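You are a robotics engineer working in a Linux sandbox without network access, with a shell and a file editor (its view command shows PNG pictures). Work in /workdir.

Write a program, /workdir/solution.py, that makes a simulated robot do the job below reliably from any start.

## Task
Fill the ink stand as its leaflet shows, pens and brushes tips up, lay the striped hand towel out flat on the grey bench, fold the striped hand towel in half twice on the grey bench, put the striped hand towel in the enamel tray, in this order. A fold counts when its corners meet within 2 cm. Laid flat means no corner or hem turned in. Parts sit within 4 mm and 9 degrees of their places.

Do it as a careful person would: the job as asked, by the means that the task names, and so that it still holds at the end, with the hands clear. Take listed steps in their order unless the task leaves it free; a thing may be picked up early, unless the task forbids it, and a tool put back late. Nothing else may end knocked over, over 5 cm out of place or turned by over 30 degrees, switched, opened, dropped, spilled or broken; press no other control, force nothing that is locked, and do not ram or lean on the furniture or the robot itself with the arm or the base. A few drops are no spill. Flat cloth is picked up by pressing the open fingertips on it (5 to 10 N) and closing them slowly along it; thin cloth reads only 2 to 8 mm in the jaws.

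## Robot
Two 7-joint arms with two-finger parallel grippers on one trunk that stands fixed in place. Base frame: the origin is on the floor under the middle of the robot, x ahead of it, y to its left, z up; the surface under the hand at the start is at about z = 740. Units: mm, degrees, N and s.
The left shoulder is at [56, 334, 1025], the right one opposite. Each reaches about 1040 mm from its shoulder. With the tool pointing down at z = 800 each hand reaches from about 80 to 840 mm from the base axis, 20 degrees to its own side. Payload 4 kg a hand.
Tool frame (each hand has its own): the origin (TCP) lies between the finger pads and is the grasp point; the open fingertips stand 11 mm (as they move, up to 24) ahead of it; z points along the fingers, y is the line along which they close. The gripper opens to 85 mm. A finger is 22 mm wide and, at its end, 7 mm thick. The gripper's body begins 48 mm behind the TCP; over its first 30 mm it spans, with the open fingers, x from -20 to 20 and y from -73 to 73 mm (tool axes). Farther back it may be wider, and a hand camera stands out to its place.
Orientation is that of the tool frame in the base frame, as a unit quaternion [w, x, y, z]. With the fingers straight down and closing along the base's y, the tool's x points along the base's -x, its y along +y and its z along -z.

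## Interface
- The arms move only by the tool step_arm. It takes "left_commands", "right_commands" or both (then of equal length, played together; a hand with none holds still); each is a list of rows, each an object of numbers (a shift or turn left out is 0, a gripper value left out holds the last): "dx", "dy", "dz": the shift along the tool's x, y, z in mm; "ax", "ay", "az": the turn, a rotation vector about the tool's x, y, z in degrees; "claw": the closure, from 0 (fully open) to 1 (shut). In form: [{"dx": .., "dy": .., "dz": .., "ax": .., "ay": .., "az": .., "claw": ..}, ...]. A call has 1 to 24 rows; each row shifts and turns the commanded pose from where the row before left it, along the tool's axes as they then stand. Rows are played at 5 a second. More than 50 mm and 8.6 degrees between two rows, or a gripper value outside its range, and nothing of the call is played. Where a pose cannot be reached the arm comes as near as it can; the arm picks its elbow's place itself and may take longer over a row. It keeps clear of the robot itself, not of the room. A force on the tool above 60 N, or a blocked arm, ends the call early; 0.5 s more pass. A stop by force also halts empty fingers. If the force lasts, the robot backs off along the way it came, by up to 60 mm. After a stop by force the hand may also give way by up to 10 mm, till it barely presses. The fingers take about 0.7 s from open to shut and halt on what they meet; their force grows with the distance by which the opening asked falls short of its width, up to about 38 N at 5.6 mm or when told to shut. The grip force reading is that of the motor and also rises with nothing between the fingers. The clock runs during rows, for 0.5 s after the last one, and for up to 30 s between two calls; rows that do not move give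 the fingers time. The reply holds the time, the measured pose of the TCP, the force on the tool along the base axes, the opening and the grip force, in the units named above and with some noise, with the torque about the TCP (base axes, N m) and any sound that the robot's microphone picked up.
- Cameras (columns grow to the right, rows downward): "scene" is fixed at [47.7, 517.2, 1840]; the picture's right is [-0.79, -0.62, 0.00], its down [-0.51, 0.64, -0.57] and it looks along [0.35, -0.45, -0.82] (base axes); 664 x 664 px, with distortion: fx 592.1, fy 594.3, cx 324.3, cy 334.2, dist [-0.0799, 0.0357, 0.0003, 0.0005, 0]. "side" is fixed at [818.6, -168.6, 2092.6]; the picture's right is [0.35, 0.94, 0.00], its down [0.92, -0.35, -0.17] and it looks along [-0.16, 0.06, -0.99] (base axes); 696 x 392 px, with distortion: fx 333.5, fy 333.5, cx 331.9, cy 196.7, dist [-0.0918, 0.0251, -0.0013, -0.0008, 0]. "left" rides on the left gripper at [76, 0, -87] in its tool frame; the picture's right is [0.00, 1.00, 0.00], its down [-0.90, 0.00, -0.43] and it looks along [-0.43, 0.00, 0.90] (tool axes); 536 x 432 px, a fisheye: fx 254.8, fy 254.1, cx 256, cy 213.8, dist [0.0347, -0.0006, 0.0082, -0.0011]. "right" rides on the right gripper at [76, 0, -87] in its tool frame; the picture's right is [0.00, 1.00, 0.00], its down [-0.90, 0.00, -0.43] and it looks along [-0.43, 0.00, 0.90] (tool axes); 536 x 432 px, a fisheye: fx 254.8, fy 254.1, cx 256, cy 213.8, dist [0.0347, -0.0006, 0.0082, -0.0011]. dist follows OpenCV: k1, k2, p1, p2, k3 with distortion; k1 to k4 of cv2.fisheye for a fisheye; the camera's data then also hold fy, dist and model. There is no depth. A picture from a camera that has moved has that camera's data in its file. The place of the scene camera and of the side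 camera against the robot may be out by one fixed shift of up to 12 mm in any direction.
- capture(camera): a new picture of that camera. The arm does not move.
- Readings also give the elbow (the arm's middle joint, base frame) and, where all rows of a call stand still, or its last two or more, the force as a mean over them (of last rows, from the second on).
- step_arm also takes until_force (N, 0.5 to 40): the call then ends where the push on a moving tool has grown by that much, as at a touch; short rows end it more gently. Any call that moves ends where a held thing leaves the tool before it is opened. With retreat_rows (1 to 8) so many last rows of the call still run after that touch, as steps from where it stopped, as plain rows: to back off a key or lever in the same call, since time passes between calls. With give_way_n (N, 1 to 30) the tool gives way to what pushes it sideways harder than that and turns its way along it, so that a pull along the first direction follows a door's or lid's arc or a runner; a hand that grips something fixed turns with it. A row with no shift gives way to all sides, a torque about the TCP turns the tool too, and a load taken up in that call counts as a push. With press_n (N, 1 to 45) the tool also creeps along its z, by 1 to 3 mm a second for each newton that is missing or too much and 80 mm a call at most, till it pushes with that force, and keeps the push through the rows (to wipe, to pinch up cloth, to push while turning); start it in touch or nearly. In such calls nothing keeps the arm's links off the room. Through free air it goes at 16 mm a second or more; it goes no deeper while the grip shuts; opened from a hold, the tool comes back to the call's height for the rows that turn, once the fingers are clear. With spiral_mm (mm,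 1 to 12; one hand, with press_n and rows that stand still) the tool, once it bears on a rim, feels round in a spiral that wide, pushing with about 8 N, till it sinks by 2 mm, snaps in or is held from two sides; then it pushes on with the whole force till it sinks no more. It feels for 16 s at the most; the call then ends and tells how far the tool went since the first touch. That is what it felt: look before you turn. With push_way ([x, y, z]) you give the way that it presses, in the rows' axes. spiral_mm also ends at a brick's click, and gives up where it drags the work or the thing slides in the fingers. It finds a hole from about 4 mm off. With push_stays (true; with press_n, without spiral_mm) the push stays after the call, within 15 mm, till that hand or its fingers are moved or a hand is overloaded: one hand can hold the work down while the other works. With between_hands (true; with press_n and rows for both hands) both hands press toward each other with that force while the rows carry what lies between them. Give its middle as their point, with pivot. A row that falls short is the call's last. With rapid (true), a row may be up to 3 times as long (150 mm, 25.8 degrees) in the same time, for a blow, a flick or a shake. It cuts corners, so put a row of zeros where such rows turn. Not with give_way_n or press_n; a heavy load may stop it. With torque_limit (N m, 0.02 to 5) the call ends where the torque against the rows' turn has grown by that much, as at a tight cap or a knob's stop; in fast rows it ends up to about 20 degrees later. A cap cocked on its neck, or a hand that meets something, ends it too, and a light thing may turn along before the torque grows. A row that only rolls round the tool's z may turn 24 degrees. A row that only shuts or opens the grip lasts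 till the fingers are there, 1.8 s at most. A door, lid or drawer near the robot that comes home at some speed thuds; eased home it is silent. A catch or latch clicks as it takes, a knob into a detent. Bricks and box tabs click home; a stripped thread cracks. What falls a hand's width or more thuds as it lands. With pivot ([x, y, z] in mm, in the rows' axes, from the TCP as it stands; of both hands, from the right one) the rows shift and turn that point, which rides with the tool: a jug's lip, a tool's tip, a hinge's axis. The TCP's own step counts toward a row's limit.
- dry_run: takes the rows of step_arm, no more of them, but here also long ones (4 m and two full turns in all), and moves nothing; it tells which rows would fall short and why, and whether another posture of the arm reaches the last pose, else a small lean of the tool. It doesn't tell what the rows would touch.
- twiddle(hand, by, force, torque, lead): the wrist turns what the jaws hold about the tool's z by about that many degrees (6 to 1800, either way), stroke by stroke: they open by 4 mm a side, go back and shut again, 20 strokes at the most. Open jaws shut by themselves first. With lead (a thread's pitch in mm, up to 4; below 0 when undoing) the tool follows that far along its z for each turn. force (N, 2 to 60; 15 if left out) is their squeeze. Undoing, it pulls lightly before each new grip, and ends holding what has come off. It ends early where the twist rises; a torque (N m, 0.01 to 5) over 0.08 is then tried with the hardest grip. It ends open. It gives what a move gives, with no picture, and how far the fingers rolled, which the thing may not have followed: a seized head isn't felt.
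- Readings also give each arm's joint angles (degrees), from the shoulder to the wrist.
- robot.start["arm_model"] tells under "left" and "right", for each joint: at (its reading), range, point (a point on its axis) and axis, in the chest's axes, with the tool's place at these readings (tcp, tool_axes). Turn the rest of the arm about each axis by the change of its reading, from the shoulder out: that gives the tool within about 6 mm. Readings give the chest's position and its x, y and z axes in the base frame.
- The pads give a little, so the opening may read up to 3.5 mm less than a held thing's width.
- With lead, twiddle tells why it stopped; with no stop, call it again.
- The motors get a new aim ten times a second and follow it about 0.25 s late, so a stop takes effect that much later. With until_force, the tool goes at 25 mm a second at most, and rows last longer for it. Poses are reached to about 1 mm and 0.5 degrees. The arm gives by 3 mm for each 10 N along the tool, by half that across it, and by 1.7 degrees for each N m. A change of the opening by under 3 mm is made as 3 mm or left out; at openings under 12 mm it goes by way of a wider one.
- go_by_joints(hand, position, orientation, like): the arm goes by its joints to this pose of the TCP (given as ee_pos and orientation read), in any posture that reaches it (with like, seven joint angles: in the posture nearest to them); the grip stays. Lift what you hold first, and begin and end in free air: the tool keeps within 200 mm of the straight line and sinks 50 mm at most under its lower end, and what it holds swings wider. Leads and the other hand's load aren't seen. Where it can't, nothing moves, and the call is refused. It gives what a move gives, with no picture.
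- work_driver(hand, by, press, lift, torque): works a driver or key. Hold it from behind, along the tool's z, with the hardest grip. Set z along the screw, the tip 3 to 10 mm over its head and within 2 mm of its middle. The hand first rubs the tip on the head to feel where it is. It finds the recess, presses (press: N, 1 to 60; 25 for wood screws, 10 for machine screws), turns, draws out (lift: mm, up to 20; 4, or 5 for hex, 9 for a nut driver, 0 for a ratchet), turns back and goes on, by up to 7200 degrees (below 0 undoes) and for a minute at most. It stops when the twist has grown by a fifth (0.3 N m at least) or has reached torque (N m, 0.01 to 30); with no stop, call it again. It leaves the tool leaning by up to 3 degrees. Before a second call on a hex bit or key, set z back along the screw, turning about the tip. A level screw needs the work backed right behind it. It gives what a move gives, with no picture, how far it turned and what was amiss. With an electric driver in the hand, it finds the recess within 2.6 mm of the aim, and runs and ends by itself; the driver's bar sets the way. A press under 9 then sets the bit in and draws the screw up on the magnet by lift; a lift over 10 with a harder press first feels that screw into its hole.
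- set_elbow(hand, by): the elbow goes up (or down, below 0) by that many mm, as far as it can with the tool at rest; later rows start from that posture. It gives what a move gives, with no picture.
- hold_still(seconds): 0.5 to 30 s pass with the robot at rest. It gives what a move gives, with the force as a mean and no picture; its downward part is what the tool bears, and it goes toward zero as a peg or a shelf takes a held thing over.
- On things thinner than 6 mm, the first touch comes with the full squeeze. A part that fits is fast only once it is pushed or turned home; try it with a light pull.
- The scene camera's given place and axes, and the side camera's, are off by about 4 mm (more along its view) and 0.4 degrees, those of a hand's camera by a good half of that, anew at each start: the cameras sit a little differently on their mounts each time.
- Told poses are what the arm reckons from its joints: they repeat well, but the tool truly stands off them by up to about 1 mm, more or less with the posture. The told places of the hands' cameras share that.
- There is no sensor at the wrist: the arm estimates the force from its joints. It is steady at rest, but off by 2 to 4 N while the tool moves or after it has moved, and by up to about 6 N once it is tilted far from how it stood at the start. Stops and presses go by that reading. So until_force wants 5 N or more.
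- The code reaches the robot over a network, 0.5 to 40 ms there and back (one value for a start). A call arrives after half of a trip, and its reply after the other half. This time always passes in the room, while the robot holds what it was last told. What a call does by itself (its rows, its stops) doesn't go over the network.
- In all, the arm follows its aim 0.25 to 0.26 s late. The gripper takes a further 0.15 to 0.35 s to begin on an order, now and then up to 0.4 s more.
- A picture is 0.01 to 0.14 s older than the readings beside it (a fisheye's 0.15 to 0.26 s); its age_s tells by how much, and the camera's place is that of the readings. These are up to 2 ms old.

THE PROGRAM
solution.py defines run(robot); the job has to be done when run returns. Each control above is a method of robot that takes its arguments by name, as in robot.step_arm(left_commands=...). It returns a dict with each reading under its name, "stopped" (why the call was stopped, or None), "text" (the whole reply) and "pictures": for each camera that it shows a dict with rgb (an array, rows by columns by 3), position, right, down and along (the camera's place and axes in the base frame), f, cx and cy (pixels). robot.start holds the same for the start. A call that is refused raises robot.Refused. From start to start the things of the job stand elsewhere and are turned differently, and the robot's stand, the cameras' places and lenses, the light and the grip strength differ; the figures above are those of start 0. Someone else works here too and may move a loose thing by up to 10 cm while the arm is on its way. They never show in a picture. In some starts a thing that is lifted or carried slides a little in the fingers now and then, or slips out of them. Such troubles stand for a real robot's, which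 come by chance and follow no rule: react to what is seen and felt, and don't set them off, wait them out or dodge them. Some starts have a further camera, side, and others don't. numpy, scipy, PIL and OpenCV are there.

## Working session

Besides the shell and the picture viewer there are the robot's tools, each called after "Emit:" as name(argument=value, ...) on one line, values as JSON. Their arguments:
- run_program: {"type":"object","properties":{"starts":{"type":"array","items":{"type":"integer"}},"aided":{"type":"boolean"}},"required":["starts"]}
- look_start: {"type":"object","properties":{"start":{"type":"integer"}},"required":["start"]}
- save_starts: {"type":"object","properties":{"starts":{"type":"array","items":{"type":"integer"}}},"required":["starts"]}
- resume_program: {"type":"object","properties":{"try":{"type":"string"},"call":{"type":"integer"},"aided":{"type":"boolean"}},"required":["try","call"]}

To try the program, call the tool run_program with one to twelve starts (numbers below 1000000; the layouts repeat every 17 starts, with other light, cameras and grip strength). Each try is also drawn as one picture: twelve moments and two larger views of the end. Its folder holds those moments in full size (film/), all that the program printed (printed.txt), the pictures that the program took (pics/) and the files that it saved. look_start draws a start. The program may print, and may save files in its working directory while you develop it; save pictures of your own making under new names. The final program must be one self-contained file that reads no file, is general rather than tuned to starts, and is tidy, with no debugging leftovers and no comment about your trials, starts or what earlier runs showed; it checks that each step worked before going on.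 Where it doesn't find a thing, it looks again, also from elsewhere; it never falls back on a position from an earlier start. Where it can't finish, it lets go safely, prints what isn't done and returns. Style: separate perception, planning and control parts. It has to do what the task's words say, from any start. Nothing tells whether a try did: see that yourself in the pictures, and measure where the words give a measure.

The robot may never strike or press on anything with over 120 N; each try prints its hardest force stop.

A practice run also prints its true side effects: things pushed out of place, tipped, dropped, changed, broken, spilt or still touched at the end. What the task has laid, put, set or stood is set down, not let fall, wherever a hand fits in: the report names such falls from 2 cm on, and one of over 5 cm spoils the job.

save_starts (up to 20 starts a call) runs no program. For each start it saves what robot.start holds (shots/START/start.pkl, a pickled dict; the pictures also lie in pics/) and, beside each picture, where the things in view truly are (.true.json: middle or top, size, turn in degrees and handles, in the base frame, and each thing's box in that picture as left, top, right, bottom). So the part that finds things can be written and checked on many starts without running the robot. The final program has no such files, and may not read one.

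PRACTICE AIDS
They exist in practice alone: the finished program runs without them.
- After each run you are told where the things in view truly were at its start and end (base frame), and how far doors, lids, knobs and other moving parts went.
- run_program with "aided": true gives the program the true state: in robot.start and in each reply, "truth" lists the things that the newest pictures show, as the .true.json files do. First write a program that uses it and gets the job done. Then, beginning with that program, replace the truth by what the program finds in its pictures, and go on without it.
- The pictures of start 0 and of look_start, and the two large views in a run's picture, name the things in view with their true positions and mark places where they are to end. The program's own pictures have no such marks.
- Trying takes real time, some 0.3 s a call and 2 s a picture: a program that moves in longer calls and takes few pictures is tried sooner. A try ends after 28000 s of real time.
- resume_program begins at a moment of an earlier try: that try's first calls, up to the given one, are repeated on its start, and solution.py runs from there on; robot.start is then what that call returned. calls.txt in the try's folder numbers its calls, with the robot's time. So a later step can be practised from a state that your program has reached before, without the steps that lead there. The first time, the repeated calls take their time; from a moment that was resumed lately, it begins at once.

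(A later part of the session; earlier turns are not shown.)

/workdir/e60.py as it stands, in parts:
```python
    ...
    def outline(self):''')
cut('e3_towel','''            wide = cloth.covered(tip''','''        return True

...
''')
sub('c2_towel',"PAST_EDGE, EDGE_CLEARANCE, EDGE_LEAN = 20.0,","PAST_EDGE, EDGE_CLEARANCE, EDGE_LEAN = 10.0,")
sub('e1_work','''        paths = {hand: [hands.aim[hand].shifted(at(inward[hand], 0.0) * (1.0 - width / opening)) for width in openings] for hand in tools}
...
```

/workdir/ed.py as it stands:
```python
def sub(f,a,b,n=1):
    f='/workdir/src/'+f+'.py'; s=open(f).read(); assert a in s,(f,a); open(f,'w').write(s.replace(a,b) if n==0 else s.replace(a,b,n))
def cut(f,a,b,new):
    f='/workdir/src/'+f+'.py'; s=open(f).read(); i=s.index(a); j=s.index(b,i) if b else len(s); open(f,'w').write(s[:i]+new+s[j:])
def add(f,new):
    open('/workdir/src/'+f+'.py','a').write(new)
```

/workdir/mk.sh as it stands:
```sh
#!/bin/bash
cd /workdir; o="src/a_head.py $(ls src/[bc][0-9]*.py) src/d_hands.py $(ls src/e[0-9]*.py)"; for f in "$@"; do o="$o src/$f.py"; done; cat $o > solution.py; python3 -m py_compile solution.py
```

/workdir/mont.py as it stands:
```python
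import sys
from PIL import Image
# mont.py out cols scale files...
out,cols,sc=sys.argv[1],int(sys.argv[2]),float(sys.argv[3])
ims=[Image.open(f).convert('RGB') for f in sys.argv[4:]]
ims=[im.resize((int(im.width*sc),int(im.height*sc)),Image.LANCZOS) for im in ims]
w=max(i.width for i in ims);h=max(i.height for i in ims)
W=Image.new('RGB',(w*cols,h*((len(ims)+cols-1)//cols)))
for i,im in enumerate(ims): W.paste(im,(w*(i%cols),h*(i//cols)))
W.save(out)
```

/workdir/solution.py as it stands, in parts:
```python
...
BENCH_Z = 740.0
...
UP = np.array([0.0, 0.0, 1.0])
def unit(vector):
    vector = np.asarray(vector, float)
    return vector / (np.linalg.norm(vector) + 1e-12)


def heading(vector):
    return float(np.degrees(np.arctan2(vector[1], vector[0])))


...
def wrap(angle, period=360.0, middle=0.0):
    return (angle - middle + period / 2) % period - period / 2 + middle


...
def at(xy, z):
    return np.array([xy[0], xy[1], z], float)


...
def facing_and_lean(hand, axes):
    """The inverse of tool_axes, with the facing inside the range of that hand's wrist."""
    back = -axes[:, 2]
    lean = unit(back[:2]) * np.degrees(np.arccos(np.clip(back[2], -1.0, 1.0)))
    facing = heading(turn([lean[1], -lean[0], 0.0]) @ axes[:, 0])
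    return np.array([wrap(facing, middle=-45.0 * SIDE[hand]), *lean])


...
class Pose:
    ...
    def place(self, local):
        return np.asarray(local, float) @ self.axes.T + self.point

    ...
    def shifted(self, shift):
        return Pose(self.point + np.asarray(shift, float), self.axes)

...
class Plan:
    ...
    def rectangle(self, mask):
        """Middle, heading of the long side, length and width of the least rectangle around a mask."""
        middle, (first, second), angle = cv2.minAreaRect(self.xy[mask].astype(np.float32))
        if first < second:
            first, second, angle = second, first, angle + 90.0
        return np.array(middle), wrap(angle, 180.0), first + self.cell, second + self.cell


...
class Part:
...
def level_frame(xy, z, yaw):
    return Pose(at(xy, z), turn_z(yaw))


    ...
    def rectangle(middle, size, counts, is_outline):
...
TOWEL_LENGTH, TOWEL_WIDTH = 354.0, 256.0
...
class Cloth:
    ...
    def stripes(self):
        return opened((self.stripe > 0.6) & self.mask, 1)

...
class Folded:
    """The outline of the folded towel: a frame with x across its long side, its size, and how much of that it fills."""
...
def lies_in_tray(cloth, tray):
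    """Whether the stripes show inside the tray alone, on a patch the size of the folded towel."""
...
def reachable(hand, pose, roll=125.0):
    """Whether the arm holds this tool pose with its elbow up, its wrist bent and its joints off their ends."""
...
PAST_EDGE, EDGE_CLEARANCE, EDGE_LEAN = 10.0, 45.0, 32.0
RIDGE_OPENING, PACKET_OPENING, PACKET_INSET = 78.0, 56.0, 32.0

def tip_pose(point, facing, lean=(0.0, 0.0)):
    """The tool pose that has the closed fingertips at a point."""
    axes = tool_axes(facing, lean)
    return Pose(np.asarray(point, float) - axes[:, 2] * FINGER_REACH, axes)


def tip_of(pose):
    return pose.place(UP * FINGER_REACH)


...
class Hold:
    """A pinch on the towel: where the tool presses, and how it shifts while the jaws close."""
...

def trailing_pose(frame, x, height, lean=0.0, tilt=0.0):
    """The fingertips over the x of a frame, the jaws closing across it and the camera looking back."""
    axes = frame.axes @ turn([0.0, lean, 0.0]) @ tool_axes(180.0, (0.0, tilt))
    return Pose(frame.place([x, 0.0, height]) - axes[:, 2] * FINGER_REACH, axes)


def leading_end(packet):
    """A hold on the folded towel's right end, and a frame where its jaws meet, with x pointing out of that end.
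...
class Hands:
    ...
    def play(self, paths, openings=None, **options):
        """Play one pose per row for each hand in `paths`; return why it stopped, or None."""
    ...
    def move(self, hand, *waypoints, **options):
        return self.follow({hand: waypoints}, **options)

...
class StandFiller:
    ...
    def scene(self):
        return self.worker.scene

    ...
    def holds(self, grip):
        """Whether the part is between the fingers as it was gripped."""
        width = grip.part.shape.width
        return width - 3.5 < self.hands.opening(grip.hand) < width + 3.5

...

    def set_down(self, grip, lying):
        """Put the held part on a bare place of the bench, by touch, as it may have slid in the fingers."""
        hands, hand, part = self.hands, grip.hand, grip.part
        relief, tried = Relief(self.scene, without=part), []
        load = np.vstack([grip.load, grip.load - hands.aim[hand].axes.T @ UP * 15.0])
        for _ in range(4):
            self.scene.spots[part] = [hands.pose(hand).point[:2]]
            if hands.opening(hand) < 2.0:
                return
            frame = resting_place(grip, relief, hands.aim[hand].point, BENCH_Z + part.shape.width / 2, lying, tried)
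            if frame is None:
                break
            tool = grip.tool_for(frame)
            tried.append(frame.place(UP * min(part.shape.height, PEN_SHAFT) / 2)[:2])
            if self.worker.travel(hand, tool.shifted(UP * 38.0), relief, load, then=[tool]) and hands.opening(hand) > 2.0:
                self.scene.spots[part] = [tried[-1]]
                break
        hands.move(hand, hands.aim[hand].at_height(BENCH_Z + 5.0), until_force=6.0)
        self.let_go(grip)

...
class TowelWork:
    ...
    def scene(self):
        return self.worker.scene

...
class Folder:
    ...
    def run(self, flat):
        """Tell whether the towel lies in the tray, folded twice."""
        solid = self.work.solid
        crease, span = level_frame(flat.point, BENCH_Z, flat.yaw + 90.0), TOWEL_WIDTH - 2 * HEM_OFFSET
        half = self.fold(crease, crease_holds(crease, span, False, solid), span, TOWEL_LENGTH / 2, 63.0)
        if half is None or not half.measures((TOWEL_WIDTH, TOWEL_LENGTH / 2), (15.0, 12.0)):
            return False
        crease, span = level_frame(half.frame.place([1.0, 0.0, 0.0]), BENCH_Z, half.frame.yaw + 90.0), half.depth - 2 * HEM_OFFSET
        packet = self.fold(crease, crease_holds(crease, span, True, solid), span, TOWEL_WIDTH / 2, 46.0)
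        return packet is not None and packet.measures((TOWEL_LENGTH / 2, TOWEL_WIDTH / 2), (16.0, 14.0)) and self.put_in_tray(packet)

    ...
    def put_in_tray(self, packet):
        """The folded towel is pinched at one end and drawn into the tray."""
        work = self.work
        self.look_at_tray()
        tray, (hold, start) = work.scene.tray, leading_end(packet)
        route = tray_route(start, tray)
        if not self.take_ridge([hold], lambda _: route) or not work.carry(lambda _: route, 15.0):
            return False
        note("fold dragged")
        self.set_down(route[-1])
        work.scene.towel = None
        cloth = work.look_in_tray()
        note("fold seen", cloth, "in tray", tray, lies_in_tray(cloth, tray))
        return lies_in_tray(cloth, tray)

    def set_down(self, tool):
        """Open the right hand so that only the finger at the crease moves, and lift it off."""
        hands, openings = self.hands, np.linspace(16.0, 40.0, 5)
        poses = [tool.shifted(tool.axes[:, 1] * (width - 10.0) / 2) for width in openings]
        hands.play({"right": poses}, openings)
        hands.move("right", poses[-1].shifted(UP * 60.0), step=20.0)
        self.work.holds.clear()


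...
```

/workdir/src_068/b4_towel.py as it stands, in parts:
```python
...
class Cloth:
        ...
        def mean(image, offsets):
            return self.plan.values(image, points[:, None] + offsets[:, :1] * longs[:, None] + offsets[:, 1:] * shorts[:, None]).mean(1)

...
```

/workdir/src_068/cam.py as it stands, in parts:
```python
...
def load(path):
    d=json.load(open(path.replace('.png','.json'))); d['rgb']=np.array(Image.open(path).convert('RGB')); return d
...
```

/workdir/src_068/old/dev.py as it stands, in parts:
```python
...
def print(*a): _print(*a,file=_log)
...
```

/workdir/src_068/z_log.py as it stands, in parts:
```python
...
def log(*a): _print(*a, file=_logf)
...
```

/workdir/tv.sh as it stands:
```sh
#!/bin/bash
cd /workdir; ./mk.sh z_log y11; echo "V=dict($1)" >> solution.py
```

Emit:
resume_program(try="069_start151", call=122, aided=true)

```text
start 151: the program ran to its end; ended at 283 s after 18 calls; force stops 0; side effects: none; picture: runs/071_start151/film.png
truly, at the start (base frame, mm): ink stand middle [677.0, -92.0, 753.0], turned -103.0 degrees; black ink bottle middle [648.0, 216.0, 776.0], turned -166.0 degrees; red ink bottle middle [654.0, 301.0, 776.0], turned 132.0 degrees; blue ink bottle middle [670.0, 128.0, 767.0], turned 129.0 degrees; rinsing pot middle [595.0, 82.0, 766.0], turned 118.0 degrees; green dip pen middle [452.0, 270.0, 764.0], turned -1.0 degrees; orange dip pen middle [366.0, 270.0, 764.0], turned -1.0 degrees; purple ink brush middle [495.0, 269.0, 764.0], turned -1.0 degrees; yellow ink brush middle [409.0, 270.0, 764.0], turned -1.0 degrees; striped hand towel middle [549.0, -81.0, 761.0], its own corners [[499.0, -171.0, 743.0], [492.0, -28.0, 741.0], [521.0, -72.0, 787.0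], [620.0, -167.0, 778.0]], 26% lying open; grey bench top [686.0, -66.0, 740.0], turned -90.0 degrees; towel tray top [484.0, -349.0, 744.0], turned -89.0 degrees; pen board middle [498.0, 269.0, 749.0], turned -91.0 degrees; enamel tray middle [484.0, -349.0, 752.0], turned -89.0 degrees
truly, at the end (base frame, mm): ink stand middle [677.0, -92.0, 753.0], turned -103.0 degrees; black ink bottle middle [648.0, 216.0, 776.0], turned -166.0 degrees; red ink bottle middle [654.0, 301.0, 776.0], turned 132.0 degrees; blue ink bottle middle [670.0, 128.0, 767.0], turned 129.0 degrees; rinsing pot middle [609.0, 80.0, 766.0], turned 118.0 degrees; green dip pen middle [452.0, 270.0, 764.0], turned -1.0 degrees; orange dip pen middle [366.0, 270.0, 764.0], turned -1.0 degrees; purple ink brush middle [495.0, 269.0, 764.0], turned -1.0 degrees; yellow ink brush middle [409.0, 270.0, 764.0], turned -1.0 degrees; striped hand towel middle [482.0, -349.0, 750.0], its own corners [[428.0, -258.0, 748.0], [428.0, -264.0, 749.0], [405.0, -277.0, 745.0], [418.0, -271.0, 749.0]], 26% lying open; grey bench top [686.0, -66.0, 740.0], turned -90.0 degrees; towel tray top [484.0, -349.0, 744.0], turned -89.0 degrees; enamel tray middle [484.0, -349.0, 752.0], turned -89.0 degrees; pen board middle [498.0, 269.0, 749.0], turned -91.0 degrees
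```

```bash
cd /workdir && grep -a '^\*' runs/071*/log.txt | cut -c1-200; R=$(ls -d runs/071*); python3 mont.py v/a.jpg 2 1.3 $(ls $R/pics/*right.png | tail -1) $R/film/0[3579]*
```

```text
* V {'kind': 'end', 'high': 0.0, 'op': 56.0, 'inset': 32.0, 'tilt': 4.5, 'mid': 0.0, 'slope': 0.25, 'end': 50.0}
* start tip [ 427 -344  964] w85.1 c0 [330  55 741] rel [[0, -1, 2], [-20, -9, 0], [-6, -2, 5]] sp 21
* pinched tip [388 -72 750] w6.0 c0 [336  64 741] rel [[-1, -1, 2], [-21, -9, 0], [-6, -3, 5]] sp 22
* moved tip [394 -89 790] w6.0 c0 [338  31 741] rel [[-1, -1, 2], [-20, -10, 0], [-6, -3, 5]] sp 22
* moved tip [ 424 -186  802] w6.0 c0 [361 -79 741] rel [[0, -1, 2], [-19, -11, 0], [-5, -3, 5]] sp 21
* moved tip [ 443 -250  803] w6.0 c0 [ 379 -145  741] rel [[0, -1, 2], [-19, -11, 0], [-5, -3, 5]] sp 21
* moved tip [ 467 -331  792] w6.0 c0 [ 412 -202  741] rel [[-1, -4, 1], [-23, -17, 1], [-9, -11, 3]] sp 28
* moved tip [ 486 -396  774] w6.0 c0 [ 428 -258  749] rel [[0, -6, 0], [-23, -20, -4], [-10, -14, 1]] sp 30
* moved tip [ 486 -396  757] w6.0 c0 [ 428 -258  749] rel [[0, -6, 0], [-23, -19, -4], [-10, -13, 0]] sp 30
* let go tip [ 487 -406  817] w29.9 c0 [ 428 -258  748] rel [[0, -6, 1], [-23, -19, -3], [-10, -13, 1]] sp 29
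```

View /workdir/v/a.jpg

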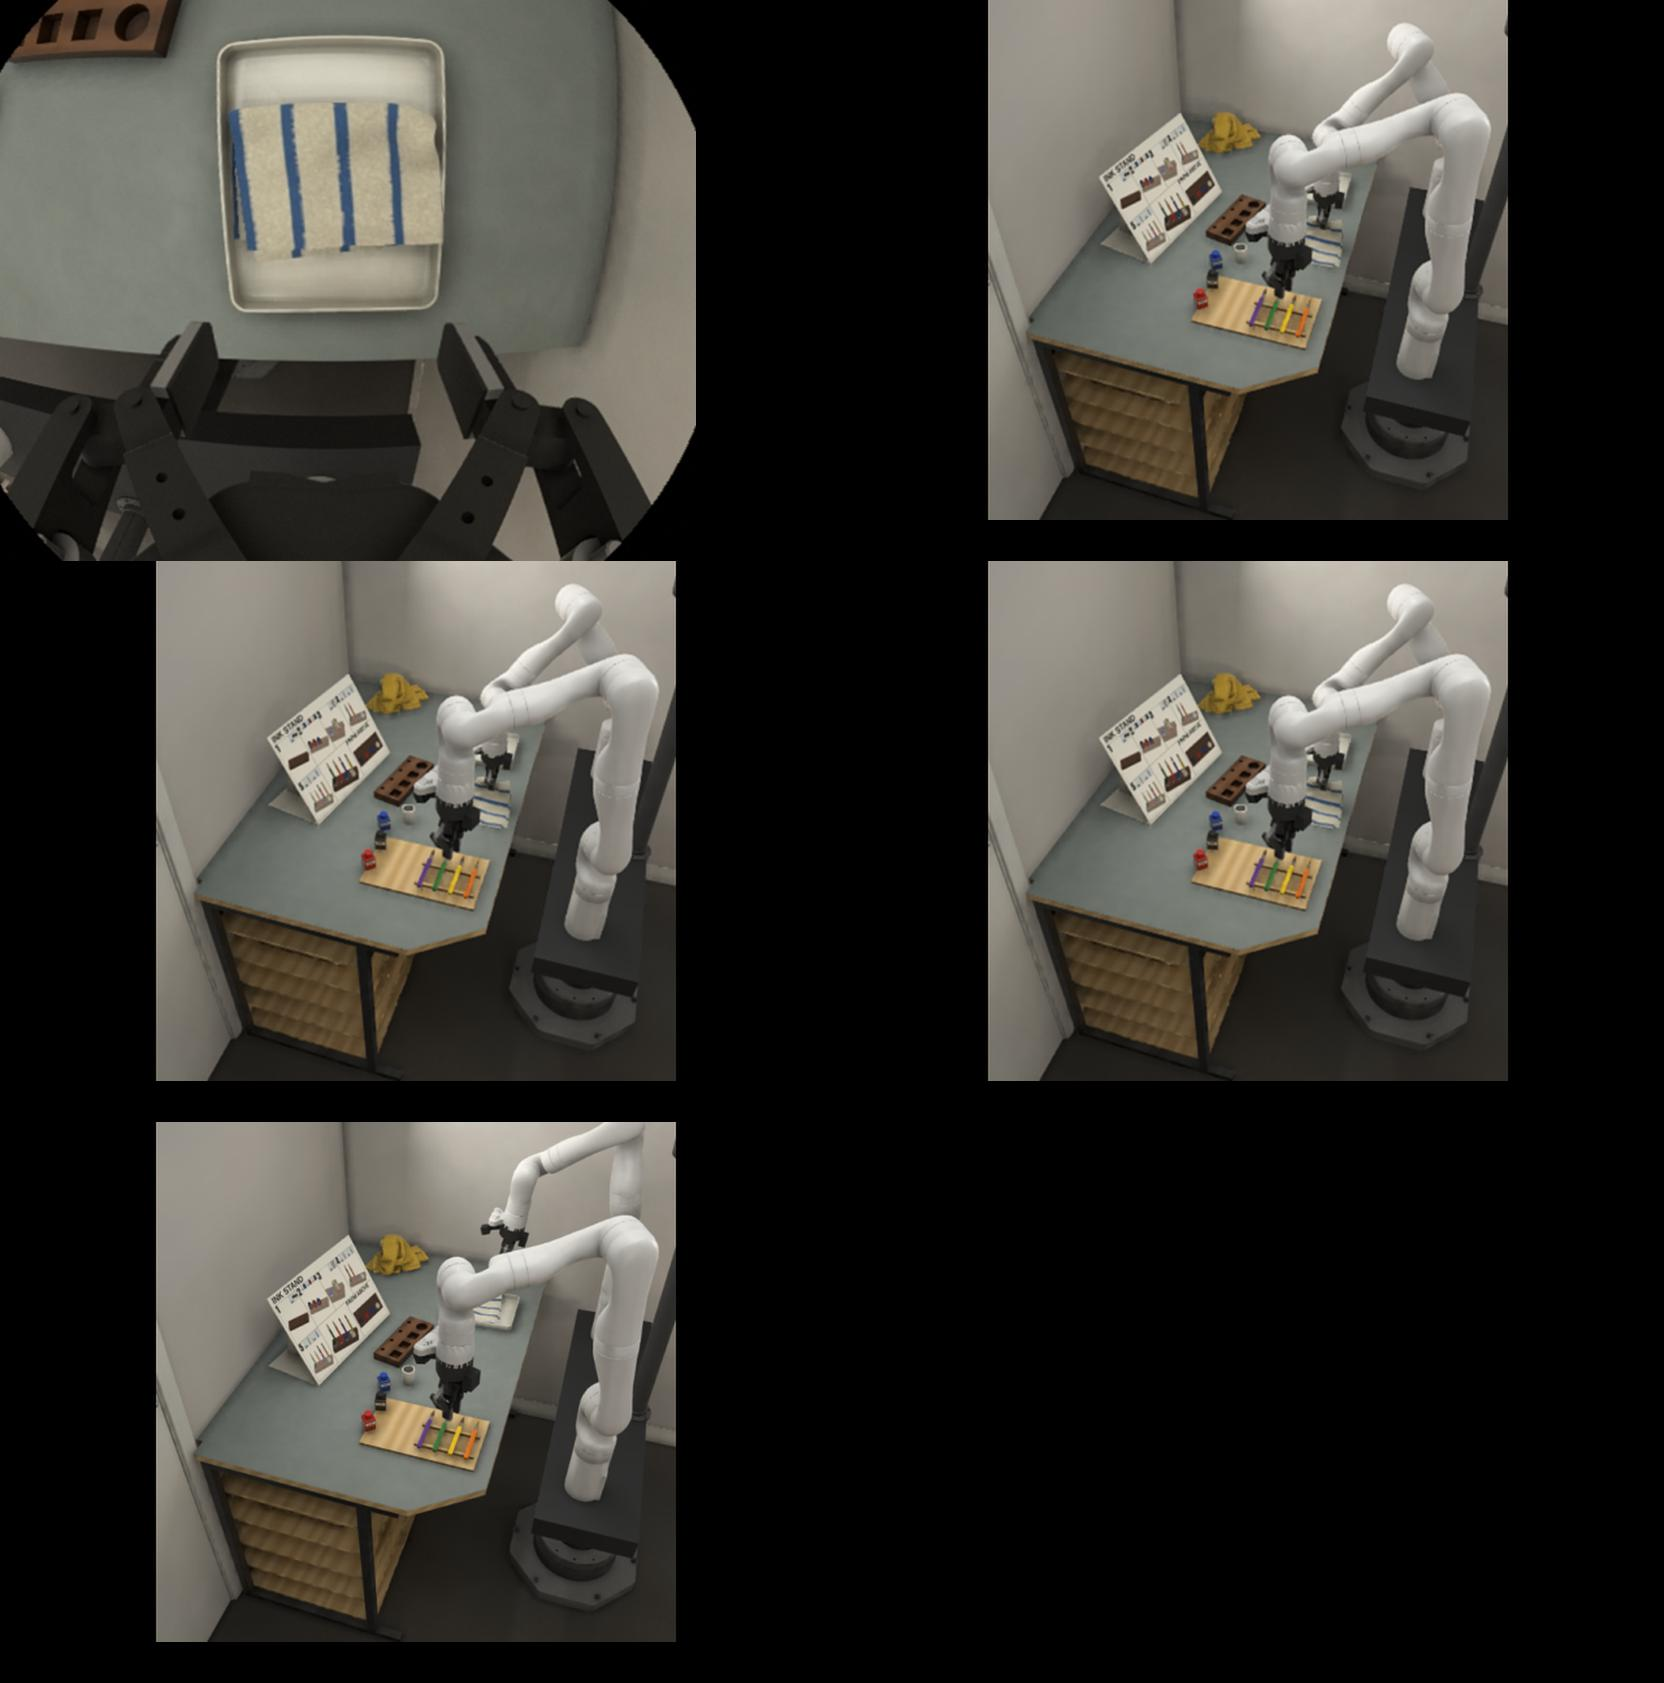

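```bash
cd /workdir && ./tv.sh "kind='end',end=52.,high=48.,mid=-12."
```

```text
(no output)
```

Emit:
resume_program(try="069_start151", call=122, aided=true)

```text
start 151: the program ran to its end; ended at 284 s after 18 calls; force stops 0; side effects: none; picture: runs/072_start151/film.png
truly, at the start (base frame, mm): ink stand middle [677.0, -92.0, 753.0], turned -103.0 degrees; black ink bottle middle [648.0, 216.0, 776.0], turned -166.0 degrees; red ink bottle middle [654.0, 301.0, 776.0], turned 132.0 degrees; blue ink bottle middle [670.0, 128.0, 767.0], turned 129.0 degrees; rinsing pot middle [595.0, 82.0, 766.0], turned 118.0 degrees; green dip pen middle [452.0, 270.0, 764.0], turned -1.0 degrees; orange dip pen middle [366.0, 270.0, 764.0], turned -1.0 degrees; purple ink brush middle [495.0, 269.0, 764.0], turned -1.0 degrees; yellow ink brush middle [409.0, 270.0, 764.0], turned -1.0 degrees; striped hand towel middle [549.0, -81.0, 761.0], its own corners [[499.0, -171.0, 743.0], [492.0, -28.0, 741.0], [521.0, -72.0, 787.0], [620.0, -167.0, 778.0]], 26% lying open; grey bench top [686.0, -66.0, 740.0], turned -90.0 degrees; towel tray top [484.0, -349.0, 744.0], turned -89.0 degrees; pen board middle [498.0, 269.0, 749.0], turned -91.0 degrees; enamel tray middle [484.0, -349.0, 752.0], turned -89.0 degrees
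truly, at the end (base frame, mm): ink stand middle [677.0, -92.0, 753.0], turned -103.0 degrees; black ink bottle middle [648.0, 216.0, 776.0], turned -166.0 degrees; red ink bottle middle [654.0, 301.0, 776.0], turned 132.0 degrees; blue ink bottle middle [670.0, 128.0, 767.0], turned 129.0 degrees; rinsing pot middle [609.0, 80.0, 766.0], turned 118.0 degrees; green dip pen middle [452.0, 270.0, 764.0], turned -1.0 degrees; orange dip pen middle [366.0, 270.0, 764.0], turned -1.0 degrees; purple ink brush middle [495.0, 269.0, 764.0], turned -1.0 degrees; yellow ink brush middle [409.0, 270.0, 764.0], turned -1.0 degrees; striped hand towel middle [490.0, -350.0, 751.0], its own corners [[431.0, -263.0, 745.0], [431.0, -267.0, 747.0], [409.0, -283.0, 745.0], [423.0, -278.0, 749.0]], 27% lying open; grey bench top [686.0, -66.0, 740.0], turned -90.0 degrees; towel tray top [484.0, -349.0, 744.0], turned -89.0 degrees; enamel tray middle [484.0, -349.0, 752.0], turned -89.0 degrees; pen board middle [498.0, 269.0, 749.0], turned -91.0 degrees
```

```bash
cd /workdir && grep -a '^\*' runs/072*/log.txt | cut -c1-200; R=$(ls -d runs/072*); python3 - <<'EOF'
import glob,cv2,numpy as np
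ims=[cv2.resize(cv2.imread(sorted(glob.glob(f'/workdir/runs/{r}*/pics/*right.png'))[-1])[10:270,140:380],None,fx=2.2,fy=2.2,interpolation=cv2.INTER_CUBIC) for r in ('071','072')]
cv2.imwrite('/workdir/v/a.jpg',np.hstack(ims))
EOF
```

```text
* V {'kind': 'end', 'high': 48.0, 'op': 56.0, 'inset': 32.0, 'tilt': 4.5, 'mid': -12.0, 'slope': 0.25, 'end': 52.0}
* start tip [ 427 -344  964] w85.1 c0 [330  55 741] rel [[0, -1, 2], [-20, -9, 0], [-6, -2, 5]] sp 21
* pinched tip [376 -73 750] w6.9 c0 [331  65 741] rel [[0, -1, 2], [-20, -9, 0], [-5, -5, 5]] sp 21
* moved tip [383 -89 837] w6.4 c0 [333 -12 741] rel [[-1, -1, 2], [-20, -14, 0], [-7, -8, 5]] sp 24
* moved tip [ 415 -186  850] w6.4 c0 [ 365 -128  741] rel [[-1, -1, 2], [-19, -16, 0], [-6, -8, 4]] sp 24
* moved tip [ 437 -252  849] w6.4 c0 [ 386 -192  741] rel [[0, -2, 2], [-19, -17, 0], [-6, -9, 4]] sp 25
* moved tip [ 465 -333  839] w6.4 c0 [ 421 -228  741] rel [[0, 0, 6], [-24, -8, 16], [-8, -4, 17]] sp 29
* moved tip [ 487 -398  773] w6.4 c0 [ 431 -263  745] rel [[0, -4, 2], [-22, -20, 0], [-8, -15, 4]] sp 29
* moved tip [ 486 -398  757] w6.4 c0 [ 431 -263  745] rel [[0, -4, 2], [-22, -20, 0], [-8, -15, 4]] sp 29
* let go tip [ 486 -408  816] w30.4 c0 [ 431 -263  745] rel [[0, -4, 2], [-22, -20, 0], [-8, -15, 4]] sp 29
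```

View /workdir/v/a.jpg

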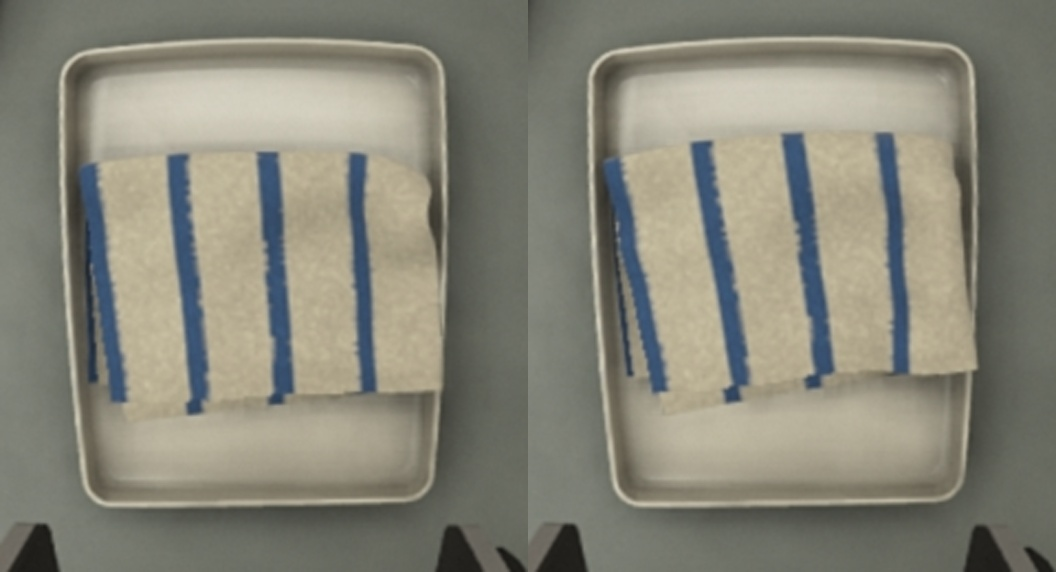

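```bash
cd /workdir && cat > k24.py <<'EOF'
import glob,re,sys,pickle,os,numpy as np
np.set_printoptions(precision=1,suppress=True,linewidth=200)
def C(d,n):
    p=d+'/cap%03d.pkl'%n
    if not os.path.exists(p): return None
    t=[t for t in pickle.load(open(p,'rb'))['truth'] or [] if t['name'].startswith('striped')]
    return np.array(t[0]['own_corners'],float) if t else None
rows=[]
for f in sorted(glob.glob((sys.argv[1] if len(sys.argv)>1 else 'runs/0[5-9]*_*')+'/log.txt')):
    d=os.path.dirname(f); op=None
    for l in open(f,errors='ignore'):
        m=re.match(r'\* #(\d+) t\d+ open \[\s*([-\d.]+)\s+([-\d.]+)\s*\] ([-\d.]+) (.*?) ([-\d.]+) diag',l)
        if m: op=m
        if 'fold seen' in l and op:
            a=C(d,int(op.group(1))); b=C(d,int(re.search(r'#(\d+)',l).group(1))); yaw=float(op.group(4)); sh=float(op.group(6)); mid=np.array([float(op.group(2)),float(op.group(3))]); op=None
            if a is None or b is None: continue
            R=np.array([[np.cos(np.radians(yaw)),np.sin(np.radians(yaw))],[-np.sin(np.radians(yaw)),np.cos(np.radians(yaw))]])
            q=(a[:,:2]-mid)@R.T
            idx={(int(np.sign(p[0])),int(np.sign(p[1]))):i for i,p in enumerate(q)}
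            if len(idx)<4: continue
            FL,FR,NL,NR=[idx[k] for k in ((1,1),(1,-1),(-1,1),(-1,-1))]
            s=(q[FL]+q[FR]-q[NL]-q[NR]); h=(q[FL]+q[NL]-q[FR]-q[NR])
            stripe=np.degrees(np.arctan2(s[1],s[0])); hem=-np.degrees(np.arctan2(h[0],h[1]))
            near=(q[NL]+q[NR])[1]/2; far=(q[FL]+q[FR])[1]/2
            oL=b[NR]-b[NL]; oR=b[FR]-b[FL]
            ok=max(np.abs(oL[:2]).max(),np.abs(oR[:2]).max())<25
            print(d[5:].ljust(13),'stripe %5.1f hem %5.1f seen shear %5.1f | mid off near %4.1f far %4.1f | top-bottom left'%(stripe,hem,sh,near,far),oL,'right',oR,'' if ok else 'BAD')
            if ok and int(d[5:8])>=int(sys.argv[2] if len(sys.argv)>2 else 0): rows.append([stripe,hem,sh,near,far,*oL[:2],*oR[:2]])
r=np.array(rows); print(len(r),r.mean(0),r.std(0))
for name,y in (('lat',(r[:,6]+r[:,8])/2),('long diff',(r[:,5]-r[:,7])/2),('long',(r[:,5]+r[:,7])/2)):
    A=np.c_[r[:,0],r[:,1],(r[:,3]+r[:,4])/2,np.ones(len(r))]; k=np.linalg.lstsq(A,y,rcond=None)[0]; print(name,k,'sd %.1f -> %.1f'%(y.std(),(y-A@k).std()))
    A=np.c_[r[:,2],np.ones(len(r))]; k=np.linalg.lstsq(A,y,rcond=None)[0]; print('   by seen',k,'%.1f'%(y-A@k).std())
EOF
python3 k24.py 'runs/0[4-9]*_*' 52
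```

```text
049_start51   stripe  -0.2 hem   0.3 seen shear  -1.4 | mid off near  0.6 far -0.5 | top-bottom left [1. 1. 1.] right [4. 7. 2.] 
049_start51   stripe   0.5 hem  -0.2 seen shear   0.4 | mid off near -1.4 far  0.6 | top-bottom left [0. 9. 2.] right [-17.   7.  13.] 
049_start53   stripe   0.3 hem   0.5 seen shear  -1.1 | mid off near -1.9 far -0.5 | top-bottom left [5. 4. 0.] right [3. 3. 2.] 
049_start54   stripe  -0.7 hem   1.0 seen shear   0.3 | mid off near -2.0 far -5.1 | top-bottom left [0. 0. 2.] right [ 6. -5.  0.] 
049_start55   stripe   0.6 hem   0.1 seen shear   0.3 | mid off near -1.7 far  1.1 | top-bottom left [ 0.  3. 10.] right [3. 5. 2.] 
049_start59   stripe   0.1 hem   0.1 seen shear  -0.6 | mid off near  0.0 far  0.7 | top-bottom left [4. 2. 2.] right [3. 5. 2.] 
049_start65   stripe   1.9 hem   1.0 seen shear   0.4 | mid off near -4.6 far  4.0 | top-bottom left [2. 0. 2.] right [4. 6. 2.] 
058_start12   stripe  -0.5 hem   0.0 seen shear  -0.4 | mid off near  3.6 far  1.5 | top-bottom left [-1. -4.  1.] right [ 2. -2.  1.] 
058_start15   stripe  -0.2 hem  -0.0 seen shear  -0.9 | mid off near -1.6 far -2.6 | top-bottom left [-1.  2.  1.] right [1. 5. 6.] 
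058_start29   stripe  -0.5 hem   0.2 seen shear  -0.5 | mid off near -0.1 far -2.5 | top-bottom left [1. 2. 1.] right [-1. -2.  4.] 
058_start32   stripe   0.4 hem  -0.2 seen shear  -0.4 | mid off near -3.3 far -1.6 | top-bottom left [4. 4. 6.] right [ 5.  9. 10.] 
058_start46   stripe  -0.1 hem   0.2 seen shear  -0.0 | mid off near -0.7 far -1.3 | top-bottom left [2. 2. 1.] right [1. 3. 4.] 
058_start62   stripe   0.3 hem  -0.4 seen shear   0.5 | mid off near  2.5 far  3.8 | top-bottom left [0. 4. 3.] right [2. 3. 2.] 
058_start63   stripe   0.5 hem  -0.0 seen shear  -0.6 | mid off near -1.7 far  0.6 | top-bottom left [1. 1. 2.] right [5. 2. 2.] 
058_start66   stripe  -0.1 hem   0.0 seen shear  -0.8 | mid off near -1.3 far -1.8 | top-bottom left [-1.  2.  1.] right [1. 4. 2.] 
060_start100  stripe  -0.3 hem  -0.8 seen shear   0.5 | mid off near -6.2 far -7.5 | top-bottom left [-28.  -5.   0.] right [-15.   0.   0.] BAD
060_start12   stripe   0.2 hem  -0.1 seen shear   0.2 | mid off near  1.8 far  2.9 | top-bottom left [1. 1. 1.] right [2. 1. 6.] 
060_start15   stripe  -0.4 hem  -0.1 seen shear  -0.7 | mid off near -1.5 far -3.4 | top-bottom left [-1.  2.  2.] right [1. 4. 2.] 
060_start29   stripe   0.1 hem  -0.1 seen shear   0.2 | mid off near -0.5 far -0.1 | top-bottom left [2. 2. 1.] right [0. 3. 4.] 
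060_start63   stripe   0.4 hem   0.2 seen shear   0.3 | mid off near -0.2 far  1.8 | top-bottom left [2. 2. 1.] right [0. 3. 5.] 
060_start66   stripe   0.4 hem   0.1 seen shear   0.5 | mid off near -3.0 far -1.5 | top-bottom left [ 5. -2.  5.] right [ 0. -1.  3.] 
060_start80   stripe   0.6 hem  -0.1 seen shear   0.9 | mid off near -2.9 far  0.0 | top-bottom left [ 1. 12.  0.] right [-29.  14.   5.] BAD
060_start83   stripe  -0.0 hem  -0.0 seen shear  -0.3 | mid off near -1.3 far -1.3 | top-bottom left [0. 2. 1.] right [2. 7. 2.] 
060_start97   stripe   0.3 hem  -0.5 seen shear   0.3 | mid off near -2.0 far -0.5 | top-bottom left [2. 5. 0.] right [3. 7. 0.] 
061_start100  stripe  -0.1 hem   0.2 seen shear  -0.5 | mid off near -8.2 far -8.8 | top-bottom left [1. 2. 4.] right [1. 1. 2.] 
061_start12   stripe  -0.2 hem  -0.0 seen shear  -0.1 | mid off near  2.4 far  1.5 | top-bottom left [1. 2. 1.] right [-1.  1.  1.] 
061_start134  stripe  -0.4 hem  -0.1 seen shear  -1.0 | mid off near -5.2 far -7.2 | top-bottom left [0. 1. 1.] right [0. 3. 2.] 
061_start151  stripe  -0.3 hem  -0.0 seen shear  -0.9 | mid off near -1.7 far -3.3 | top-bottom left [-2.  2.  2.] right [1. 3. 2.] 
061_start29   stripe   0.5 hem  -0.3 seen shear   0.8 | mid off near -1.9 far  0.3 | top-bottom left [1. 4. 1.] right [-1.  4.  5.] 
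061_start63   stripe  -0.2 hem  -0.1 seen shear  -0.2 | mid off near  0.2 far -0.4 | top-bottom left [ 4. -1.  2.] right [0. 3. 6.] 
061_start80   stripe   0.1 hem   0.1 seen shear  -0.1 | mid off near -2.1 far -1.6 | top-bottom left [2. 2. 1.] right [0. 3. 4.] 
061_start83   stripe  -0.8 hem   0.3 seen shear  -1.2 | mid off near -0.5 far -4.1 | top-bottom left [0. 2. 1.] right [0. 1. 2.] 
061_start97   stripe  -0.0 hem   0.2 seen shear   0.0 | mid off near -1.0 far -1.1 | top-bottom left [2. 0. 2.] right [1. 2. 5.] 
062_start12   stripe   0.1 hem  -0.1 seen shear   0.1 | mid off near  2.5 far  3.1 | top-bottom left [2. 2. 1.] right [1. 2. 2.] 
062_start134  stripe   0.6 hem  -0.1 seen shear   0.4 | mid off near -7.4 far -4.8 | top-bottom left [-32. -17.  -6.] right [  4. -14.   0.] BAD
062_start151  stripe   0.6 hem  -0.5 seen shear   0.5 | mid off near -3.3 far -0.8 | top-bottom left [0. 6. 0.] right [1. 8. 2.] 
062_start29   stripe  -0.1 hem   0.1 seen shear  -0.1 | mid off near -0.4 far -1.0 | top-bottom left [2. 0. 1.] right [0. 1. 4.] 
062_start45   stripe  -0.4 hem  -0.2 seen shear  -0.9 | mid off near -0.8 far -2.6 | top-bottom left [2. 2. 0.] right [5. 4. 5.] 
062_start62   stripe   0.3 hem  -0.1 seen shear   0.4 | mid off near  2.1 far  3.3 | top-bottom left [4. 8. 0.] right [-1.  4.  2.] 
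062_start63   stripe   0.0 hem  -0.1 seen shear   0.2 | mid off near  0.1 far  0.3 | top-bottom left [ 2. -2.  2.] right [0. 0. 5.] 
062_start79   stripe  -0.1 hem   0.1 seen shear  -1.2 | mid off near -1.7 far -2.2 | top-bottom left [-1.  1.  6.] right [2. 3. 2.] 
062_start80   stripe  -0.2 hem   0.2 seen shear  -0.6 | mid off near -2.3 far -3.0 | top-bottom left [3. 1. 2.] right [-2. -2.  2.] 
062_start83   stripe  -0.6 hem   0.0 seen shear  -1.3 | mid off near -0.3 far -3.1 | top-bottom left [-2.  4.  1.] right [0. 2. 0.] 
062_start97   stripe  -0.5 hem   0.5 seen shear  -0.1 | mid off near -1.3 far -3.5 | top-bottom left [ 1. -1.  2.] right [1. 1. 9.] 
34 [-0.  -0.  -0.3 -1.  -1.2  1.1  1.8  0.9  2.6] [0.4 0.2 0.6 2.2 2.7 1.7 2.3 1.6 2.6]
lat [ 1.1 -6.3 -0.2  1.9] sd 2.2 -> 1.6
   by seen [0.5 2.3] 2.2
long diff [1.3 2.7 0.  0.3] sd 1.2 -> 1.1
   by seen [1.1 0.4] 1.1
long [ 1.6 -0.  -0.   1.1] sd 1.1 -> 1.0
   by seen [0.6 1.2] 1.1
```

```bash
cd /workdir && cat > e.py <<'EOF'
from ed import *
sub('c2_towel','''RIDGE_OPENING, PACKET_OPENING, PACKET_INSET = 78.0, 56.0, 32.0''','''RIDGE_OPENING, PACKET_OPENING = 78.0, 56.0''')
cut('c2_towel','def trailing_pose',None,'''def middle_crease(frame, shift, swing):
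    """The frame of a crease along the x of the towel's frame, shifted and swung a little; its own x points across it."""
    return level_frame(frame.place(at(shift, 0.0)), BENCH_Z, frame.yaw + 90.0 + swing)


def packet_hold(packet):
    """On the middle of the folded towel's right end: one finger rests on it, the other sweeps all layers up from the bench."""
    outward, tilt = -packet.frame.axes[:2, 1], 4.5
    point = packet.frame.point[:2] + outward * (packet.breadth / 2 + 5.0 - PACKET_OPENING / 2)
    tool = tip_pose(at(point, BENCH_Z + 10.0), packet.frame.yaw, outward * tilt)
    return Hold("right", tool, PACKET_OPENING, -outward * PACKET_OPENING / 2, layered=True)


def tray_route(hold, tray):
    """Draw the folded towel over the tray's left side and across it, the hand turning with what trails behind it.

    It stays low, for hanging free the towel would curl up.
    """
    start = tip_of(hold.tool)[:2] + hold.shift
    frame = level_frame(tray.point, BENCH_Z, wrap(tray.yaw, 180.0))
    before, over, end = (frame.place([-10.0, y, 0.0])[:2] for y in (125.0, 15.0, -52.0))
    ahead = start - hold.tool.axes[:2, 0] @ [[0.0, 1.0], [-1.0, 0.0]] * 20.0
    stations = np.array([[*ahead, 55.0, 8.0], [*before, 82.0, 15.0], [*over, 72.0, 10.0], [*end, 34.0, 0.0], [*end, 16.0, 0.0]])
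    tail, route = start + (start - ahead) * 4.0, []
    for index in np.r_[np.linspace(0.0, 3.0, 13), 4.0]:
        x, y, height, lean = (np.interp(index, range(5), column) for column in stations.T)
        behind = unit(tail - [x, y])
        tail = [x, y] + behind * 70.0
        poses = [tip_pose([x, y, BENCH_Z + height], heading(behind) - 90.0, behind * (lean - less)) for less in (0.0, 8.0, 16.0)]
        route.append(next((pose for pose in poses if reachable("right", pose, 180.0)), poses[0]))
    return route
''')
sub('c2_towel','''    ahead = start - hold.tool.axes[:2, 0] @ [[0.0, 1.0], [-1.0, 0.0]] * 20.0
''','''    ahead = start - unit(hold.shift) * 20.0
''')
sub('c2_towel','''    tail, route = start + (start - ahead) * 4.0, []''','''    tail, route = start + unit(hold.shift) * 70.0, []''')
sub('e3_towel','''level_frame(flat.point, BENCH_Z, flat.yaw + 90.0), TOWEL_WIDTH''','''middle_crease(flat, (0.0, 0.0), -0.3), TOWEL_WIDTH''')
sub('e3_towel','''level_frame(half.frame.place([1.0, 0.0, 0.0]), BENCH_Z, half.frame.yaw + 90.0), half.depth''','''middle_crease(half.frame, (1.0, -2.2), 0.8), half.depth''')
sub('e3_towel','''        tray, (hold, start) = work.scene.tray, leading_end(packet)
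        route = tray_route(start, tray)
''','''        tray, hold = work.scene.tray, packet_hold(packet)
        route = tray_route(hold, tray)
''')
cut('e3_towel','    def set_down',None,'''    def set_down(self, tool):
        """Open the right hand so that only its outer finger moves, and lift it off."""
        hands, openings = self.hands, np.linspace(16.0, 30.0, 3)
        poses = [tool.shifted(tool.axes[:, 1] * (width - 10.0) / 2) for width in openings]
        hands.play({"right": poses}, openings)
        hands.move("right", poses[-1].shifted(UP * 60.0), step=20.0)
        self.work.holds.clear()
''')
sub('e3_towel','''lies_in_tray(cloth, tray))
        return''','''lies_in_tray(cloth, tray), np.array(cloth.plan.rectangle(cloth.stripes())[2:]) if cloth.stripes().any() else 0)
        return''')
EOF
python3 e.py; ./mk.sh z_log y4; python3 k11.py; cat > k25.py <<'EOF'
import os; os.chdir('/tmp'); exec(open('/workdir/solution.py').read())
for pk,tr in (((263,-143,0),(422.4,-460.8,-13.2)),((263,-100,2),(358,-409.5,10.5)),((387,-31,3),(486,-346,0.6))):
    p=Folded(level_frame(pk[:2],BENCH_Z,pk[2]),182,136,.9); h=packet_hold(p); print(h.tool.point,facing_and_lean('right',h.tool.axes),h.shift,reachable('right',h.tool))
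    r=tray_route(h,level_frame(tr[:2],BENCH_Z,tr[2]))
    for q in r: print('  ',tip_of(q),facing_and_lean('right',q.axes),reachable('right',q,180.))
    print(r[-1].axes[:,1])
EOF
python3 k25.py; grep -a 'fold seen' runs/060_start100/log.txt runs/060_start80/log.txt | cut -c1-150; grep -n "def reachable" -A14 src/c*.py
```

```text
unused defs []
unused consts []
odd attrs ['_getframe', 'basename', 'co_name', 'f_code', 'f_locals', 'findall', 'format_exc', 'fun', 'getcwd', 'go_by_joints', 'hold_still', 'path', 'time', 'x']
[ 263.  -212.9  773.9] [ 0.  -0.  -4.5] [ 0. 28.] False
   [ 263. -203.  795.] [ 0. -0.  8.] True
   [ 307.6 -236.5  801.8] [23.3 -3.9  9. ] True
   [ 352.1 -269.9  808.5] [36.5 -6.8  9.2] True
   [ 396.7 -303.4  815.2] [43.8 -9.2  9.6] True
   [ 441.2 -336.8  822. ] [ 47.9 -11.1  10. ] True
   [ 434.9 -363.6  819.5] [31.8 -7.2 11.7] True
   [ 428.6 -390.4  817. ] [19.5 -4.2 11.8] True
   [ 422.4 -417.1  814.5] [10.5 -2.  11.1] True
   [ 416.1 -443.9  812. ] [ 3.9 -0.7 10. ] True
   [ 412.3 -460.2  802.5] [ 0.6 -0.1  7.5] True
   [ 408.4 -476.5  793. ] [-2.1  0.2  5. ] True
   [ 404.6 -492.8  783.5] [-4.2  0.2  2.5] True
   [ 400.8 -509.1  774. ] [-5.9 -0.  -0. ] True
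   [ 400.8 -509.1  756. ] [-5.9 -0.  -0. ] True
[-0.1 -1.   0. ]
[ 265.4 -169.8  773.9] [ 2.   0.2 -4.5] [-1. 28.] False
   [ 265.1 -160.   795. ] [ 2.  -0.3  8. ] True
   [ 280.2 -192.1  801.8] [ 9.7 -1.6  9.6] True
   [ 295.2 -224.2  808.5] [14.9 -3.  11.1] True
   [ 310.3 -256.3  815.2] [18.3 -4.2 12.6] True
   [ 325.4 -288.4  822. ] [20.6 -5.3 14. ] True
   [ 330.4 -315.5  819.5] [17.8 -4.2 13.1] True
   [ 335.4 -342.5  817. ] [15.7 -3.4 12. ] True
   [ 340.4 -369.5  814.5] [14.3 -2.8 10.9] True
   [ 345.4 -396.6  812. ] [13.2 -2.3  9.7] True
   [ 348.5 -413.   802.5] [12.7 -1.6  7.3] True
   [ 351.5 -429.5  793. ] [12.3 -1.1  4.9] True
   [ 354.6 -446.   783.5] [11.9 -0.5  2.4] True
   [ 357.6 -462.5  774. ] [11.6 -0.  -0. ] True
   [ 357.6 -462.5  756. ] [11.6 -0.  -0. ] True
[ 0.2 -1.   0. ]
[ 390.7 -100.8  773.9] [ 3.   0.2 -4.5] [-1.5 28. ] True
   [390.1 -90.9 795. ] [ 3.  -0.4  8. ] True
   [ 411.3 -123.5  801.8] [13.6 -2.3  9.5] True
   [ 432.4 -156.   808.5] [20.5 -4.  10.8] True
   [ 453.6 -188.6  815.2] [25.  -5.6 12. ] True
   [ 474.7 -221.1  822. ] [27.8 -7.  13.3] True
   [ 475.  -248.6  819.5] [20.2 -4.8 12.9] True
   [ 475.3 -276.1  817. ] [14.7 -3.2 12.1] True
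   [ 475.6 -303.6  814.5] [10.8 -2.1 11.1] True
   [ 475.8 -331.1  812. ] [ 7.9 -1.4  9.9] True
   [ 476.  -347.9  802.5] [ 6.5 -0.8  7.5] True
   [ 476.2 -364.6  793. ] [ 5.4 -0.5  5. ] True
   [ 476.4 -381.4  783.5] [ 4.4 -0.2  2.5] True
   [ 476.5 -398.1  774. ] [ 3.7 -0.  -0. ] True
   [ 476.5 -398.1  756. ] [ 3.7 -0.  -0. ] True
[ 0.1 -1.   0. ]
runs/060_start100/log.txt:* #101 t209 fold seen area 0.51 [403.4 -20.9] 2.0 258.4 190.0 94.6 meet [252 257  28  15 254 257] y [  92   97 -160 -160] x 
runs/060_start80/log.txt:* #103 t206 fold seen area 0.50 [ 366.5 -144.5] 0.0 268.0 179.0 94.3 meet [256 259  32  12 244 271] y [-269 -283  -25  -13] x
src/c0_arm.py:30:def reachable(hand, pose, roll=125.0):
src/c0_arm.py-31-    """Whether the arm holds this tool pose with its elbow up, its wrist bent and its joints off their ends."""
src/c0_arm.py-32-    span = pose.point - pose.axes[:, 2] * HAND_LENGTH - shoulder(hand)
src/c0_arm.py-33-    if not 262.0 < np.linalg.norm(span) < 715.0 or wrist_roll(hand, pose) > roll:
src/c0_arm.py-34-        return False
src/c0_arm.py-35-    for swivel in (20.0, -15.0, 45.0):
src/c0_arm.py-36-        upper = upper_arm(hand, span, swivel)
src/c0_arm.py-37-        hinge = np.cross(span - upper, pose.axes[:, 2])
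src/c0_arm.py-38-        if (24.0 < angle_between(span - upper, pose.axes[:, 2]) < 110.0 and angle_between(hinge, np.cross(upper, span)) < 115.0
src/c0_arm.py-39-                and angle_between(hinge, -pose.axes[:, 1]) < 148.0):
src/c0_arm.py-40-            return True
src/c0_arm.py-41-    return False
src/c0_arm.py-42-
src/c0_arm.py-43-
src/c0_arm.py-44-def line_of(hand, start, end, rows):
```

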